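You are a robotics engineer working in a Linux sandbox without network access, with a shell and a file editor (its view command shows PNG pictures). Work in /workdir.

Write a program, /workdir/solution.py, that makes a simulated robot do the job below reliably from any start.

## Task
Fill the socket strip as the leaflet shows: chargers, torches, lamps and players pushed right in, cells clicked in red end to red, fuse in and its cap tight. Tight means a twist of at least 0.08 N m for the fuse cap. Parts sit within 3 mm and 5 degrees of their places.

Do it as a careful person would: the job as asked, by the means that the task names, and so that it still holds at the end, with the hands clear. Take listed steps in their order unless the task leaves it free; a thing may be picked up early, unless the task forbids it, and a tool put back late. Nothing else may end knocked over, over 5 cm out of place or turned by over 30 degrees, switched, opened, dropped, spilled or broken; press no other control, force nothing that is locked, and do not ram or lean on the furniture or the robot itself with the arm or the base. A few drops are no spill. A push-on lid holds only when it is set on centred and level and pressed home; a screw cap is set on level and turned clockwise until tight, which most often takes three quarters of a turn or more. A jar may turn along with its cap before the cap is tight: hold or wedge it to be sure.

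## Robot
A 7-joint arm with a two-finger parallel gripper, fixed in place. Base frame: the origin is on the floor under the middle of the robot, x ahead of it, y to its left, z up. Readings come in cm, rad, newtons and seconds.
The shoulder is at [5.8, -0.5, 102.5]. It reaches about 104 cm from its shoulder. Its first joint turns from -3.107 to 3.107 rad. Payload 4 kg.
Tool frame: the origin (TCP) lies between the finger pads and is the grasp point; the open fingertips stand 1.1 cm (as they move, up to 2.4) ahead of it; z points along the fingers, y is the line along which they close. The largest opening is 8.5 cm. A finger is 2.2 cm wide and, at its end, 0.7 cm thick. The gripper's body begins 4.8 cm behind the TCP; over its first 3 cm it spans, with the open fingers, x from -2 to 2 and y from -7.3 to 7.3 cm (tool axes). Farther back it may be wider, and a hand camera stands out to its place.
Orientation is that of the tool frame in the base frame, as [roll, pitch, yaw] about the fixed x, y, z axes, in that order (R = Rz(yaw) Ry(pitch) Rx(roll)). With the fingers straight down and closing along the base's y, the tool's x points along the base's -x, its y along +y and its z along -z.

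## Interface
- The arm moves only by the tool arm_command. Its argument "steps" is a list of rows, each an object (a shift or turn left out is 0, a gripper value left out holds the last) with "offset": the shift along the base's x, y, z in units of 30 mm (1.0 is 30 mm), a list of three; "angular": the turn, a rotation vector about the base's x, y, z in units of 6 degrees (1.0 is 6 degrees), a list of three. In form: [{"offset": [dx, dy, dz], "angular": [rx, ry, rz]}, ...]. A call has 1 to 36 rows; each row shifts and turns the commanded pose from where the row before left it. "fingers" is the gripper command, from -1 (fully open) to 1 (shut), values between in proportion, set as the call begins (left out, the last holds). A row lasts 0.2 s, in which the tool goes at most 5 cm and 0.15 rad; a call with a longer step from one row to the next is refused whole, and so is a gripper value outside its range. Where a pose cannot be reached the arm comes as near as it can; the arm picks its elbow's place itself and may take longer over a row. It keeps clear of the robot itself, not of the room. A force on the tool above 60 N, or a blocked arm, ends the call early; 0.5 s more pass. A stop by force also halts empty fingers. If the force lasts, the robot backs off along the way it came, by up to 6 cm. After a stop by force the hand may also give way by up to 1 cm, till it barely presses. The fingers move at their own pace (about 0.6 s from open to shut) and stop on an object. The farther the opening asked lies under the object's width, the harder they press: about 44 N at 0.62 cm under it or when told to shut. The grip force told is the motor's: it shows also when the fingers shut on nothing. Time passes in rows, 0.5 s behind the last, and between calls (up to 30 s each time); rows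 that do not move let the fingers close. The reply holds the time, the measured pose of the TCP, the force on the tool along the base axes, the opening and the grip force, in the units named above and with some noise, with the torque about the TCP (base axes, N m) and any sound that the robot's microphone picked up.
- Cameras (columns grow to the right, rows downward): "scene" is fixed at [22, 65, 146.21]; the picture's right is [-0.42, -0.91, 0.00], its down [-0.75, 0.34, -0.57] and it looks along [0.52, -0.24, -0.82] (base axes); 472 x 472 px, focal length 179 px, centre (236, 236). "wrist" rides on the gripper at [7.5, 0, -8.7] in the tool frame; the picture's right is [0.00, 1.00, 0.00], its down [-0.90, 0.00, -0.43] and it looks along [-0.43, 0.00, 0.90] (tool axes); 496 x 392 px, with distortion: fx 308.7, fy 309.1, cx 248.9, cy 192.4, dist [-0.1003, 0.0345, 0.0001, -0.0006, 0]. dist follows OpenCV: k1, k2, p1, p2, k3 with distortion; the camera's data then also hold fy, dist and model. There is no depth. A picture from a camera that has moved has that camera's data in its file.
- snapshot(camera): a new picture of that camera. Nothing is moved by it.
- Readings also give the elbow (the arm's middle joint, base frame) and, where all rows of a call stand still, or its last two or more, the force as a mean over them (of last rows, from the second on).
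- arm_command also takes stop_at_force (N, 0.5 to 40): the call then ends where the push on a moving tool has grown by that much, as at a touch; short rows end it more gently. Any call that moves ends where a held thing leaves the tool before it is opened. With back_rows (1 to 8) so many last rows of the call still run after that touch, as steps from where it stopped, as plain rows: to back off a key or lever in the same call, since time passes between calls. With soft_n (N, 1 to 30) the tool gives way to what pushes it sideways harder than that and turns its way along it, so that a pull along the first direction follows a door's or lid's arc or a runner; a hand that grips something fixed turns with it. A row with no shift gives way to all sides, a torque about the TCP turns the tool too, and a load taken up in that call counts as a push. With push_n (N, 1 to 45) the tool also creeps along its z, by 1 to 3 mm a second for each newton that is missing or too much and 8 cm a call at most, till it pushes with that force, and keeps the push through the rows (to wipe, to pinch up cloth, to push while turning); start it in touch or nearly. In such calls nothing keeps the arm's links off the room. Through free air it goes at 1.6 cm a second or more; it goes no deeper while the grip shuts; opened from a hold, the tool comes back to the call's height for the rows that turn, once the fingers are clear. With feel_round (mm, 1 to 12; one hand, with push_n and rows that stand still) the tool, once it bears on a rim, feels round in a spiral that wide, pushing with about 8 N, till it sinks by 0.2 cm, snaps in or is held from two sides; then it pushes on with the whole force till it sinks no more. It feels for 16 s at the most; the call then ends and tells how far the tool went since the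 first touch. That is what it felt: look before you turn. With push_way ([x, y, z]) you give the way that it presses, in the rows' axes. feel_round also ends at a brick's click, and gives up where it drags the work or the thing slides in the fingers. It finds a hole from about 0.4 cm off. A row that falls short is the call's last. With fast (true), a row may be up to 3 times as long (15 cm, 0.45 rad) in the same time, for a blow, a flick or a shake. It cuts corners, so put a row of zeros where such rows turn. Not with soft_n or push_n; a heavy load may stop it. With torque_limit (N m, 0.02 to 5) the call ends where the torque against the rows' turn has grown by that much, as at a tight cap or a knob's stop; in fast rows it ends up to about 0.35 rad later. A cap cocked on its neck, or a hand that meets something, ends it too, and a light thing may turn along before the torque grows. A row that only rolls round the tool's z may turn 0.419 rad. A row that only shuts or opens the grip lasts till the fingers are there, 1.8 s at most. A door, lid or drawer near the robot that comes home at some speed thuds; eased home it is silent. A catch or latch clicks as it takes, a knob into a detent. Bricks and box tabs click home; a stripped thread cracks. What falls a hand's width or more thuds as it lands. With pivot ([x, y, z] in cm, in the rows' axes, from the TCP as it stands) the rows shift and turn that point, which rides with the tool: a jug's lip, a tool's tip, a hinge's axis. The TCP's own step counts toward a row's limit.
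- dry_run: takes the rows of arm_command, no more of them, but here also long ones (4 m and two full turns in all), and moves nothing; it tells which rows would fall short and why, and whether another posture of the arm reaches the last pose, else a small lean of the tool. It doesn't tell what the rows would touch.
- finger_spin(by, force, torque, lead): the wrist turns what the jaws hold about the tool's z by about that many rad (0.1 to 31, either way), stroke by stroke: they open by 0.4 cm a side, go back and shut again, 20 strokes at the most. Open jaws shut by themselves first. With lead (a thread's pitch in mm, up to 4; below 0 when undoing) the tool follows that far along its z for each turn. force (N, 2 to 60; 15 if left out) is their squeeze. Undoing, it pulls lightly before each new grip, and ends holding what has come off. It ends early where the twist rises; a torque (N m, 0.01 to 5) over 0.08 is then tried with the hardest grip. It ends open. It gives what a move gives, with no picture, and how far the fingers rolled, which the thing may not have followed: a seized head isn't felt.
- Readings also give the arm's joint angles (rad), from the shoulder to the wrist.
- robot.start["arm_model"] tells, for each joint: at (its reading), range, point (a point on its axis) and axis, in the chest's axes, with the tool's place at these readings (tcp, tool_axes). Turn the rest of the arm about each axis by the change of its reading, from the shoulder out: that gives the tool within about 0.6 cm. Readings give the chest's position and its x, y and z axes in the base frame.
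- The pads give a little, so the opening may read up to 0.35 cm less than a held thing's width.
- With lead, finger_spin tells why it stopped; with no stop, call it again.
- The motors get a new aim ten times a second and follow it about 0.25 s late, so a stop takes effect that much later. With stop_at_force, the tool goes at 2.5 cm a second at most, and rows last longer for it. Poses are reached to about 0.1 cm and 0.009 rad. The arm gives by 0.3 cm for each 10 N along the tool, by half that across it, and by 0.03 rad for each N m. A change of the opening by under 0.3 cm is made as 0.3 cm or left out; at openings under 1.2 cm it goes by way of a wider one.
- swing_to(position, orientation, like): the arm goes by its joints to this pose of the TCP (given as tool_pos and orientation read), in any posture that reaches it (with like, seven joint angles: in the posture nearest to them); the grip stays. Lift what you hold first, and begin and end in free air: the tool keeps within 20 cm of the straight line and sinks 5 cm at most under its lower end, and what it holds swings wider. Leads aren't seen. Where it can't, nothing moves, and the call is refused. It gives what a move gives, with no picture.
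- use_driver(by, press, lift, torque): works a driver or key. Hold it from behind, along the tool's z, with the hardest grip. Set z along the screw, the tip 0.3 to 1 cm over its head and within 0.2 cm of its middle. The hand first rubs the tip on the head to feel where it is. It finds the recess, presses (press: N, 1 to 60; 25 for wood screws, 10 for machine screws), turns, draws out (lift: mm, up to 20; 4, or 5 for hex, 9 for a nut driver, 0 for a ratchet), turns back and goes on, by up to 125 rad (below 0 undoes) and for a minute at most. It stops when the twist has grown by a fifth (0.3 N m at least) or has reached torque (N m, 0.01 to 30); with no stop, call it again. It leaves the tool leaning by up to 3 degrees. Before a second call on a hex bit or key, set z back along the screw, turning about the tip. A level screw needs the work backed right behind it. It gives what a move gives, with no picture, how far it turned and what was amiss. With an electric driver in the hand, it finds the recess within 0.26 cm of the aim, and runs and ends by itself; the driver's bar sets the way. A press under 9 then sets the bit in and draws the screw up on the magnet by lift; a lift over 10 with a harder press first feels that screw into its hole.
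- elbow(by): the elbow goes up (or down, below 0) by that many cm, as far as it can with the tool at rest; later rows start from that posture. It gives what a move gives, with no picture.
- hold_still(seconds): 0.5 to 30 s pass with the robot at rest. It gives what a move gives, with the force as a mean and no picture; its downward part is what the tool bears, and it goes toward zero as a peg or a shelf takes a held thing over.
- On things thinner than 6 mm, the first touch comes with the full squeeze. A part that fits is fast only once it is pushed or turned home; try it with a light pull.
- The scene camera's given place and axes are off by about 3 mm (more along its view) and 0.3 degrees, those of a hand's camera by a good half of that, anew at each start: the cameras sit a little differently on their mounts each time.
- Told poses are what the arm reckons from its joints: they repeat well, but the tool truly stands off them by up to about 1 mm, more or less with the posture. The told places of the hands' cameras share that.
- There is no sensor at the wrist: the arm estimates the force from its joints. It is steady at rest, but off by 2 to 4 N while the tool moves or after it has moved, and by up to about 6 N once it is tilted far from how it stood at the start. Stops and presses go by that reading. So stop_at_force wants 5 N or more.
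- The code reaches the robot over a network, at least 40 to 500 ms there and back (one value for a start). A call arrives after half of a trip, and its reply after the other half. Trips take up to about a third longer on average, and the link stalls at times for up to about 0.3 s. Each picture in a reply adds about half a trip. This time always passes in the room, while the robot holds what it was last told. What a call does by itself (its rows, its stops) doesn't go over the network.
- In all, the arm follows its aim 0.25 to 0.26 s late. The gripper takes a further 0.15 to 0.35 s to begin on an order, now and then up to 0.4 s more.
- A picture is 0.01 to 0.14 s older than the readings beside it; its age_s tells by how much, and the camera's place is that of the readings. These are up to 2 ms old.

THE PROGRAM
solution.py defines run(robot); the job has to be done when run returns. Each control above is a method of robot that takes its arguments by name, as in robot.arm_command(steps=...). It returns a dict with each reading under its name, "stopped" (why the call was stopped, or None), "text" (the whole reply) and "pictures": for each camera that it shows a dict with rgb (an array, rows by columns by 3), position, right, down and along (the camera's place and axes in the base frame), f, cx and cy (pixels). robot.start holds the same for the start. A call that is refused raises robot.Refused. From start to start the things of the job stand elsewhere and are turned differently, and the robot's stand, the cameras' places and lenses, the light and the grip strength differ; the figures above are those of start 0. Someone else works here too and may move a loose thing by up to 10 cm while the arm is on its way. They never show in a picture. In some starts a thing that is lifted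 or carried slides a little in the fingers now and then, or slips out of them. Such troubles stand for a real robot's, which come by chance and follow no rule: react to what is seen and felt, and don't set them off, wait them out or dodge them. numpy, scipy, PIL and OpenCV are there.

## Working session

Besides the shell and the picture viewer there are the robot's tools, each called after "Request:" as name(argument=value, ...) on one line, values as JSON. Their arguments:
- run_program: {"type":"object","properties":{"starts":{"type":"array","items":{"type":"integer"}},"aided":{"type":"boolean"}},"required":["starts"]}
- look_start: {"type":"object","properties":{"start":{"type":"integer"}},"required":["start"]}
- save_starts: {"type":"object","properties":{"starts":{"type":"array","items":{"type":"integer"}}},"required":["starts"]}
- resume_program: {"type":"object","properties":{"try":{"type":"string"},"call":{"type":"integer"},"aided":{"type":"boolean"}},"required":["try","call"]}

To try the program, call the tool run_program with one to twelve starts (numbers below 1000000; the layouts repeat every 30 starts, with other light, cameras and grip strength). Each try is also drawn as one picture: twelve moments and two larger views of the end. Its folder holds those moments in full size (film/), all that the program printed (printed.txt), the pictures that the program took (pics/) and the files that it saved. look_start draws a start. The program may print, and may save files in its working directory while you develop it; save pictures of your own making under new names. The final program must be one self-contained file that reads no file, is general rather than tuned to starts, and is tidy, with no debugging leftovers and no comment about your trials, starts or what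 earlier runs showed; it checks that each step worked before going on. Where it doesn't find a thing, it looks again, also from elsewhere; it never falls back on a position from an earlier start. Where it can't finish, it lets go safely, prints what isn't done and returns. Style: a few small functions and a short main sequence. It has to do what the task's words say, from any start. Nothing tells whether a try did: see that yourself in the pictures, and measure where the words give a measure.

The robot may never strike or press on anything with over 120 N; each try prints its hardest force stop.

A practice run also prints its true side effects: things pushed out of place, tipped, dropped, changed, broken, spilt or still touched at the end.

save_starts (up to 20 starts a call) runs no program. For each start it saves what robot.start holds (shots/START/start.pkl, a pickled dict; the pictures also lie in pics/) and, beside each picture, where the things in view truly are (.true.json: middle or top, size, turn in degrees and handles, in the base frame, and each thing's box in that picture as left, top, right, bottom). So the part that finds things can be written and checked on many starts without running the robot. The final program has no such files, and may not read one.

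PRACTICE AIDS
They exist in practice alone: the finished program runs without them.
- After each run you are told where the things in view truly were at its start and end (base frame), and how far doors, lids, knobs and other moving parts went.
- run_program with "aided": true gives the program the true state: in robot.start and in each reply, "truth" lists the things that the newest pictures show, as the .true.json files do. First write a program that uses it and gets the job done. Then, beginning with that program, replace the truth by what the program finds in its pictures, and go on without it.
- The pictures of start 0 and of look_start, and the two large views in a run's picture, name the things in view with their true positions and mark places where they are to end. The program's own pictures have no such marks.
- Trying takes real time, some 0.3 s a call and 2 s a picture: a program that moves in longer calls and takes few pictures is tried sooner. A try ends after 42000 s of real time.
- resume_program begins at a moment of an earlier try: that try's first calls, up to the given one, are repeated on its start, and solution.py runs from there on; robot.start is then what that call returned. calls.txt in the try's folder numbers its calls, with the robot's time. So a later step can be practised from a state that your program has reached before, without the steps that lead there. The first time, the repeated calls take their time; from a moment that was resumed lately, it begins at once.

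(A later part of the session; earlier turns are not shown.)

```bash
cd /workdir && ls && wc -l src/*
```

```text
dev
final_rev8.py
kin.py
pics
runs
shots
solution.py
src
src_old10
src_old11
src_old12
src_old4
src_old5
src_old6
src_old7
src_old8
src_old9
start0
tab.py
  196 src/a_geometry.py
  117 src/b_things.py
   87 src/bb_kinds.py
  373 src/c_vision.py
   80 src/cb_bench.py
  200 src/d_arm.py
  241 src/e_plan.py
  507 src/f_work.py
 1801 total
```

```bash
cd /workdir && cat src/a_geometry.py src/b_things.py src/bb_kinds.py
```

```text
"""Fill a socket strip as its leaflet shows. Lengths are in cm; poses are 4x4 matrices."""
from contextlib import suppress
from copy import copy
from functools import cached_property, lru_cache
from itertools import product

import cv2
import numpy as np
from scipy.ndimage import maximum_filter1d, minimum_filter1d
from scipy.optimize import linprog
from scipy.spatial import ConvexHull, KDTree
from scipy.spatial.transform import Rotation

# ---------------------------------------------------------------- geometry

X, Y, Z = np.eye(3)
DEG = np.pi / 180


def unit(v):
    return v / np.maximum(np.linalg.norm(v, axis=-1, keepdims=True), 1e-9)


def turn(vector):
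    return Rotation.from_rotvec(vector).as_matrix()


def turn_vector(rotation):
    return Rotation.from_matrix(rotation).as_rotvec()


def pose(position=(0, 0, 0), rotation=np.eye(3)):
    """One pose, or a stack of poses."""
    position, rotation = np.asarray(position, float), np.asarray(rotation)
    out = np.zeros(np.broadcast_shapes(position.shape[:-1], rotation.shape[:-2]) + (4, 4))
    out[..., :3, :3], out[..., :3, 3], out[..., 3, 3] = rotation, position, 1
    return out


def spun(axis, degrees):
    return pose(rotation=turn(np.multiply.outer(np.asarray(degrees) * DEG, axis)))


def inverse(p):
    return np.linalg.inv(p)


def apply(p, points):
    """The points moved by a pose, or by each pose of a stack."""
    points = np.asarray(points)
    return points @ np.swapaxes(p[..., :3, :3], -1, -2) + (p[..., :3, 3] if points.ndim == 1 else p[..., None, :3, 3])


def nudged(poses, centre, change):
    """The poses shifted by change[:3] and turned by change[3:] about their own point 'centre'."""
    rotation = turn(change[..., 3:].reshape(-1, 3)).reshape(change.shape[:-1] + (3, 3)) @ poses[..., :3, :3]
    return pose(poses[..., :3, 3] + (poses[..., :3, :3] - rotation) @ centre + change[..., :3], rotation)


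def swing_angle(a, b):
    """The angle in degrees between the orientations of poses."""
    return np.degrees(np.arccos(np.clip(((a[..., :3, :3] * b[..., :3, :3]).sum((-1, -2)) - 1) / 2, -1, 1)))


def raised(p, height):
    return pose(Z * height) @ p


def angle(a, b):
    return np.degrees(np.arccos(np.clip(unit(a) @ unit(b), -1, 1)))


def sphere(count):
    z = 1 - (2 * np.arange(count) + 1) / count
    around = np.arange(count) * np.pi * (3 - 5 ** 0.5)
    return np.column_stack([np.sqrt(1 - z * z) * np.cos(around), np.sqrt(1 - z * z) * np.sin(around), z])


def spread(weights, count):
    """Indices drawn evenly in proportion to the weights, and where in its share each draw fell."""
    ends = np.cumsum(weights)
    marks = (np.arange(count) + 0.5) / count * ends[-1]
    index = np.searchsorted(ends, marks)
    return index, (ends[index] - marks) / weights[index]


def box(x, y, size_x, size_y, z0, z1, rounding=0.0):
    signs = np.array(list(product((-1, 1), repeat=3)))
    half = np.array([size_x, size_y, z1 - z0]) / 2 - rounding
    steps = np.arange(4 if rounding else 1) * 30 * DEG
    octant = np.array([[np.cos(a) * np.cos(b), np.sin(a) * np.cos(b), np.sin(b)] for a in steps for b in steps])
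    return (signs[:, None] * (half + rounding * octant)).reshape(-1, 3) + [x, y, (z0 + z1) / 2]


def rod(*rings, x=0.0, y=0.0):
    """A body of revolution through rings of (radius, height)."""
    around = np.arange(20) * 18 * DEG
    return np.array([[x + r * np.cos(a), y + r * np.sin(a), z] for r, z in rings for a in around])


def mark(x, y, size_x, size_y, z):
    return box(x, y, size_x, size_y, z - 0.05, z + 0.005)


class Shape:
    """A thing made of convex solids, each given as (colour, corner points)."""

    def __init__(self, *solids):
        self.solids = solids
        self.hulls = [ConvexHull(points) for _, points in solids]
        planes = [np.unique(hull.equations.round(4), axis=0) for hull in self.hulls]
        self.planes = np.vstack(planes).astype(np.float32)
        self.first = np.cumsum([0] + [len(p) for p in planes[:-1]])
        self.corners = np.vstack([hull.points[hull.vertices] for hull in self.hulls])
        self.middle = (self.corners.min(0) + self.corners.max(0)) / 2
        self.radius = np.linalg.norm(self.corners - self.middle, axis=1).max()

    def distance(self, points):
        """How far the points lie outside the shape at least; negative inside."""
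        heights = self.planes[:, :3] @ np.float32(points).T + self.planes[:, 3:]
        return np.maximum.reduceat(heights, self.first).min(0)

    def hides(self, points, eye):
        """Whether the shape stands between each point and the eye."""
        start = self.planes[:, :3] @ np.float32(points).T + self.planes[:, 3:]
        end = self.planes[:, :3] @ np.float32(eye)[:, None] + self.planes[:, 3:]
        crossing = start / (start - end + np.float32(1e-9))
        enter = np.maximum.reduceat(np.where(start > 0, np.where(end > 0, 1, crossing), 0), self.first)
        leave = np.minimum.reduceat(np.where(end > 0, np.where(start > 0, 0, crossing), 1), self.first)
        return (enter < leave).any(0)

    @lru_cache(maxsize=None)
    def surface(self, spacing):
        """Points all over the outside, about this far apart."""
        rows = []
        for hull in self.hulls:
            for a, b, c in hull.points[hull.simplices]:
                count = int(1.4 * max(np.linalg.norm(side) for side in (b - a, c - a, c - b)) / spacing) + 1
                i, j = np.triu_indices(count + 1)
                rows.append(a + (np.outer(i, b - a) + np.outer(count - j, c - a)) / count)
        points = np.vstack([self.corners, *rows])
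        points = points[np.unique(np.round(points / spacing), axis=0, return_index=True)[1]]
        return points[self.distance(points) > -0.02]

    @cached_property
    def edges(self):
        """Points along all edges: place, direction, the normals on both sides, the solid's number."""
        rows = []
        for number, hull in enumerate(self.hulls):
            face, corner = np.nonzero(hull.neighbors > np.arange(len(hull.neighbors))[:, None])
            a, b = (hull.points[hull.simplices[face, (corner + k) % 3]] for k in (1, 2))
            left, right = hull.equations[face, :3], hull.equations[hull.neighbors[face, corner], :3]
            length = np.linalg.norm(b - a, axis=1) * ((left * right).sum(1) < 0.999)
            i, share = spread(length, int(length.sum() / np.clip(hull.area / 200, 0.15, 0.6)))
            points = a[i] + (b - a)[i] * share[:, None]
            rows.append((points, unit(b - a)[i], left[i], right[i], np.full(len(i), number)))
        columns = [np.concatenate(c) for c in zip(*rows)]
        outside = self.distance(columns[0] + 0.02 * unit(columns[2] + columns[3])) > 0
        return [c[outside] for c in columns]

    @cached_property
    def skin(self):
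        """Points on the outer faces, denser on small solids: place, normal, the solid's number."""
        rng, rows = np.random.default_rng(0), []
        for number, hull in enumerate(self.hulls):
            corners = hull.points[hull.simplices]
            area = np.linalg.norm(np.cross(corners[:, 1] - corners[:, 0], corners[:, 2] - corners[:, 0]), axis=1)
            i, _ = spread(area, int(20 * hull.area ** 0.6) + 10)
            shares = rng.dirichlet([1.5] * 3, len(i))
            rows.append(((corners[i] * shares[..., None]).sum(1), hull.equations[i, :3], np.full(len(i), number)))
        columns = [np.concatenate(c) for c in zip(*rows)]
        outside = self.distance(columns[0] + 0.002 * columns[1]) > 0
        return [c[outside] for c in columns]

    def outline(self, eye):
        """The edge points seen from the eye: place, direction, outward side, the solid's number."""
        points, along, left, right, number = self.edges
        sight = unit(eye - points)
        front_left, front_right = (sight * left).sum(1) > 0, (sight * right).sum(1) > 0
        sharp = (left * right).sum(1) < 0.5
        i = np.flatnonzero((front_left != front_right) | (front_left & sharp))
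        bulge = unit(left[i] + right[i])
        seen = ~self.hides(points[i] + 0.02 * bulge, eye)
        i, bulge = i[seen], bulge[seen]
        side = unit(np.cross(along[i], sight[i]))
        side *= np.where((side * bulge).sum(1) < 0, -1, 1)[:, None]
        return points[i], along[i], side, number[i]

    def faces(self, eye):
        """The skin points seen from the eye: place, how squarely it is seen, the solid's number."""
        points, normals, number = self.skin
        facing = (unit(eye - points) * normals).sum(1)
        i = np.flatnonzero(facing > 0.05)
        i = i[~self.hides(points[i] + 0.002 * normals[i], eye)]
        return points[i], facing[i], number[i]


# ---------------------------------------------------------------- the things of the job
# Bench frame: x along the strip from its fuse end, y away from the robot, z up from the table top.

STRIP_Y, STRIP_TOP = 9.5, 4.0
SOCKET_X = -13.43 + 8.2 * np.arange(5)
HOLDER_X, NECK_TOP = -22.33, 4.57
RAIL_TOP, TRAY_TOP, RACK_TOP, SHELF_Y = 3.0, 0.75, 1.6, -8.5
SLOT_X = -28.61 + 5.0 * np.arange(6)
CUP_X, CRADLES = 24.36, ((9.35, -6.25), (9.4, -10.75), (17.85, -6.35), (17.85, -10.6))
TABLE_HEIGHT, TABLE_FRONT, WALL_X, LEAFLET_Y, NEIGHBOURS_X = 73.0, -16.5, -42.0, 16.5, 38.0
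CHARGER_TOP, BAY_FLOOR, PLUG, PITCH = 3.6, 2.75, 0.9, 0.15
CHARGER_ORDER = ("black", "teal", "white", "purple", "grey")
PORTS = {"black": ("red", "green"), "white": ("blue", "yellow"), "grey": ("pink", "orange")}
PORT_X, BAY_Y = (-1.4, 1.4), (-1.5, 1.5)
PINS = ((1.18, 0.0, 0.8, 0.4, 2.3), (-1.04, 1.11, 0.4, 0.64, 1.8), (-1.04, -1.11, 0.4, 0.64, 1.8))


def pins():
    return [("brass", box(x, y, sx, sy, -length, 0)) for x, y, sx, sy, length in PINS]


def usb_charger(colour):
    marks = [("hole", mark(x, 0, 0.56, 1.35, CHARGER_TOP)) for x in PORT_X]
    marks += [(c, mark(x, -1.56, 1.42, 0.74, CHARGER_TOP)) for x, c in zip(PORT_X, PORTS[colour])]
    return Shape((colour, box(0, 0, 5.2, 4.8, 0, CHARGER_TOP, 0.4)), *marks, *pins())


def cell_charger(colour):
    solids = [(colour, box(0, 0, 6.8, 5.2, 0, BAY_FLOOR, 0.25)), ("steel", mark(2.0, 0, 1.05, 0.22, BAY_FLOOR)),
              ("steel", mark(-2.0, 0, 0.85, 0.22, BAY_FLOOR))]
    for y in BAY_Y:
        solids += [(colour, box(x, y, 0.49, 1.55, BAY_FLOOR - 0.2, 3.98)) for x in (-2.81, 2.81)]
        solids += [(colour, box(x, y + side, 0.6, 0.28, BAY_FLOOR - 0.2, 3.53))
                   for x in (-1.9, 1.9) for side in (-0.9, 0.9)]
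        solids += [("red", mark(2.81, y, 0.5, 1.56, 4.0))]
    return Shape(*solids, *pins())


def gadget(*solids):
    return Shape(*solids, ("steel", box(0, 0, 0.45, 1.2, -PLUG, 0)))


def torch(colour):
    return gadget((colour, box(0, 0, 1.2, 2.0, 0, 4.55, 0.25)), (colour, rod((0.72, 4.5), (1.03, 5.15), (1.05, 6.0))),
                  ("steel", rod((0.88, 5.95), (0.88, 6.005))))


def lamp(colour):
    return gadget((colour, box(0, 0, 1.2, 2.0, 0, 3.5, 0.25)), ("white", box(0, 0, 1.0, 1.8, 3.1, 7.2, 0.37)))


def player(colour):
    wheel = apply(pose([0, 0, 1.69]) @ spun(Y, 90), rod((0.7, -0.615), (0.7, 0.615)))
    screen = box(0, 0, 1.22, 1.6, 3.17, 5.0)
    return gadget((colour, box(0, 0, 1.2, 2.5, 0, 5.6, 0.3)), ("steel", screen), ("steel", wheel))


def strip():
    solids = [("white", box(1.96, STRIP_Y, 43.78, 6.4, -0.5, STRIP_TOP, 0.5)),
              ("white", box(-22.5, STRIP_Y, 5.15, 6.4, -0.5, 3.1, 0.5))]
    for colour, rings in (("black", ((1.2, 3.1), (1.2, 3.95))), ("brass", ((0.72, 3.9), (0.72, NECK_TOP))),
                          ("hole", ((0.345, 4.5), (0.345, NECK_TOP + 0.005)))):
        solids.append((colour, rod(*rings, x=HOLDER_X, y=STRIP_Y)))
    for x0, colour in zip(SOCKET_X, CHARGER_ORDER):
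        solids += [("hole", mark(x0 + x, STRIP_Y + y, sx + 0.11, sy + 0.11, STRIP_TOP)) for x, y, sx, sy, _ in PINS]
        solids.append((colour, mark(x0, STRIP_Y - 2.25, 2.55, 0.83, STRIP_TOP)))
    return Shape(*solids)


def stands():
    solids = [box(0, 0, 52, 6, 0, 0.5), box(0, 2, 52, 0.66, 0.5, RAIL_TOP), box(0, -2, 52, 0.66, 0.5, RAIL_TOP),
              box(-16.1, SHELF_Y, 30, 4, 0, RACK_TOP), box(18.45, SHELF_Y, 26, 8, 0, TRAY_TOP),
              rod((0.9, TRAY_TOP), (0.9, 1.67), x=CUP_X, y=SHELF_Y)]
    solids += [box(x, y, 4.3, 1.0, TRAY_TOP, 1.15) for x, y in CRADLES]
    solids += [box(x + end, y + side, 0.6, 0.4, TRAY_TOP, 1.6)
               for (x, y), end, side in product(CRADLES, (-1.85, 1.85), (-0.85, 0.85))]
    return Shape(*[("wood", points) for points in solids])


STRIP, STANDS = strip(), stands()
STRIP_MARKS = Shape(*[solid for solid in STRIP.solids if solid[0] != "white"])
FUSE = Shape(("brown", rod((0.3, 0.5), (0.3, 2.0))), ("steel", rod((0.31, 0), (0.31, 0.5))),
             ("steel", rod((0.31, 2.0), (0.31, 2.5))))
CAP = Shape(("black", rod((1.32, 0), (1.3, 1.9), (1.12, 2.17))), ("black", rod((1.1, 2.12), (1.1, 2.175))),
            ("void", rod((0.78, -0.005), (0.78, 0.05))))
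CELL = Shape(("white", rod((0.72, -2.42), (0.72, 1.2))), ("red", rod((0.72, 1.2), (0.72, 2.44))))
SHAPES = {"black": usb_charger("black"), "white": usb_charger("white"), "grey": usb_charger("grey"),
          "teal": cell_charger("teal"), "purple": cell_charger("purple"),
          "red": torch("red"), "yellow": torch("yellow"), "green": lamp("green"), "orange": lamp("orange"),
          "blue": player("blue"), "pink": player("pink")}


def finger_reach(width):
    """How far the fingertips stand ahead of the TCP."""
    return np.sqrt(32.5 - (width / 2 - 0.52) ** 2) - 3.25


@lru_cache(maxsize=None)
def fingers(width):
    tip, inner, solids = finger_reach(width), width / 2, []
    for side in (-1, 1):
        def link(half, *outline):
            return "black", np.array([[x, side * y, z] for x in (-half, half) for y, z in outline])
        solids += [link(1.1, (inner, tip), (inner + 0.68, tip), (inner, tip - 3.8), (inner + 0.68, tip - 3.8)),
                   link(0.8, (inner + 0.6, tip - 0.4), (inner + 1.2, tip - 1.0), (inner + 1.6, tip - 3.8),
                        (inner + 0.6, tip - 3.8)),
                   link(1.6, (inner + 0.2, tip - 4.1), (inner + 1.6, tip - 3.8), (inner + 3.1, tip - 4.7),
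                        (max(inner + 3.3, 5.4), -5.2), (max(inner + 2, 6.4), -7.5), (5.0, -9.5), (0.5, -9.5))]
    return Shape(*solids)


PALM = Shape(("black", box(0, 0, 4.2, 8.8, -9.0, -4.8)))
WRIST = Shape(*PALM.solids, ("black", rod((3.8, -8.2), (3.9, -14.0))),
              ("white", rod((4.7, -14.0), (4.9, -36.0))), ("black", box(1.9, 0, 15.8, 3.8, -13.5, -7.9)),
              ("white", box(4.2, 0, 8.4, 9.4, -19.0, -13.5)))
CAMERA = pose([7.5, 0, -8.7]) @ spun(Y, -25.53) @ spun(Z, 90)


SAME, FLIPPED, ROUND = spun(Z, [0]), spun(Z, [0, 180]), spun(Z, np.arange(0, 360, 15))
UPRIGHT, OVERTURNED, ON_X, ON_Y = np.eye(4), spun(X, 180), spun(Y, 90), spun(X, 90)
ACROSS_X, ACROSS_Y, LENGTHWISE = spun(Z, 90), np.eye(4), spun(X, 90)


class Kind:
    """A sort of part.

    twins: the turns that leave it alike. rests: the ways that it may be found. lying: the ways that it may be put
    on the table. seats: where the stands hold it. pinches: (closing direction, height on the part, how far the
    fingertips reach past that, how far the pads may be off to the side, cost). lean: how far the hand may lean
    when it puts the part in. push: the force that clicks it in, if any. entry: within this height of its goal it
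    is surely in its hole. drop: how far it may fall into its goal. play: by how many degrees it can rock there.
    head: how thick it is where the fingers have to pass it as it stands.
    """

    def __init__(self, shape, colour, twins, rests, lying, seats, pinches, lean,
                 push=0, entry=0.45, drop=0, play=0, head=0):
        self.shape, self.colour, self.twins, self.pinches = shape, colour, twins, pinches
        self.lean, self.push, self.entry, self.drop, self.play, self.head = lean, push, entry, drop, play, head
        self.rests, self.lying = (np.array([raised(p, -apply(p, shape.corners)[:, 2].min()) for p in ways])
                                  for ways in (rests, lying))
        self.seats = np.reshape(seats, (-1, 4, 4))
        body = next(points for own, points in shape.solids if own == colour)
        self.anchor, self.size = (body.min(0) + body.max(0)) / 2, np.median(np.ptp(body, axis=0))

    @cached_property
    def grasps(self):
        """The tool's poses in the part's frame, the part's width between the pads, and the costs."""
        points, rows = self.shape.surface(0.3), []
        turns = (spun(Y, np.arange(0, 360, 10))[:, None] @ FLIPPED).reshape(-1, 4, 4)
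        for (closing, height, bite, slide, cost), deep, aside in product(self.pinches, (1, 0.55, 0.2), (0, -1, 1)):
            for tips in raised(closing, height) @ turns @ pose([aside * slide, 0, deep * bite]):
                x, y, z = apply(inverse(tips), points).T
                firm, width = (round(2 * abs(y[(abs(x) < 1.1 + rim) & (z < rim)]).max(initial=0), 1)
                               for rim in (-0.15, 0.15))
                if width < min(firm + 0.12, 7.7) and z[abs(x) < 2.6].min() > -4.2 - finger_reach(width):
                    tool = tips @ pose(-Z * finger_reach(width))
                    rows.append((tool, width, cost + 3 * (1 - deep) + 0.7 * abs(aside)))
        return [np.array(column) for column in zip(*rows)]

    def passage(self, at, width):
        """How far apart the fingers must be to pass between the part's top and where it has this width."""
        return np.maximum(width, self.head * (at[2, 2] > 0.5))

    def is_seat(self, place):
        return any(np.allclose(place, seat) for seat in self.seats)

    def levelled(self, at):
        """The same pose; a round part is turned about its axis so that its y lies level."""
        if self.twins is not ROUND:
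            return at
        axis = at[:3, 2]
        side = unit(np.cross(Z if abs(axis[2]) < 0.98 else -X, axis))
        return pose(at[:3, 3], np.column_stack([np.cross(side, axis), side, axis]))


def charger_kind(colour):
    sides, middle = [ON_X, ON_Y, inverse(ON_X), inverse(ON_Y)], 1.8 if colour in PORTS else 1.5
    rails = [pose([x, 0, RAIL_TOP]) @ spun(Z, yaw) @ pose([-0.17, 0, 0])
             for x in np.arange(-20, 21, 5) for yaw in (0, 90, 180, 270)]
    pinches = [(ACROSS_Y, middle, 1.0, 1.0, 0), (ACROSS_X, middle, 1.0, 1.0, 0.5)]
    return Kind(SHAPES[colour], colour, SAME, [UPRIGHT] * 3 + [OVERTURNED] + sides, sides, rails, pinches, 25, 46, 1.6)


def gadget_kind(colour):
    shape = SHAPES[colour]
    top, slots = shape.corners[:, 2].max(), [pose([x, SHELF_Y, RACK_TOP]) for x in SLOT_X]
    pinches = [(ACROSS_Y, 3.3, 1.0, 0.65, 0), (ACROSS_Y, top - 1.0, 1.0, 0.65, 1.5),
               (ACROSS_X, 3.3, 1.0, 0.65, 1.5), (ACROSS_X, top - 0.8, 1.0, 0.65, 3),
               (LENGTHWISE, (top - PLUG) / 2, 0.8, 0.4, 4), (ACROSS_Y, 1.0, 1.0, 0.65, 5)]
    return Kind(shape, colour, FLIPPED, [UPRIGHT, ON_X, ON_X, ON_Y], [ON_X, ON_Y], slots, pinches, 52, 42, 0.66,
                play=6, head=np.ptp(shape.corners[:, 0]).round(1))


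KINDS = {colour: charger_kind(colour) for colour in CHARGER_ORDER}
KINDS |= {colour: gadget_kind(colour) for pair in PORTS.values() for colour in pair}
KINDS["cell"] = Kind(CELL, "red", ROUND, [ON_X] * 4 + [UPRIGHT, OVERTURNED], [ON_X],
                     [pose([x, y, 1.87]) @ way for x, y in CRADLES for way in (ON_X, inverse(ON_X))],
                     [(ACROSS_Y, 0, 0.36, 0.3, 0), (LENGTHWISE, 0, 0.5, 0.3, 6)], 25, 30, 0.9)
KINDS["cap"] = Kind(CAP, "black", ROUND, [UPRIGHT, OVERTURNED, ON_X, ON_X], [UPRIGHT, ON_X, OVERTURNED], [],
                    [(ACROSS_Y, 1.3, 0.7, 0.5, 0)], 25, entry=0.75)
KINDS["fuse"] = Kind(FUSE, "brown", ROUND, [UPRIGHT, ON_X], [ON_X], [pose([CUP_X, SHELF_Y, 0.8])],
                     [(ACROSS_Y, 2.0, 0.45, 0.75, 0), (ACROSS_Y, 2.0, 0.2, 1.0, 3), (ACROSS_Y, 0.5, 0.2, 0.75, 4),
                      (LENGTHWISE, 1.25, 0.2, 0.75, 6)], 52, drop=0.55)
```

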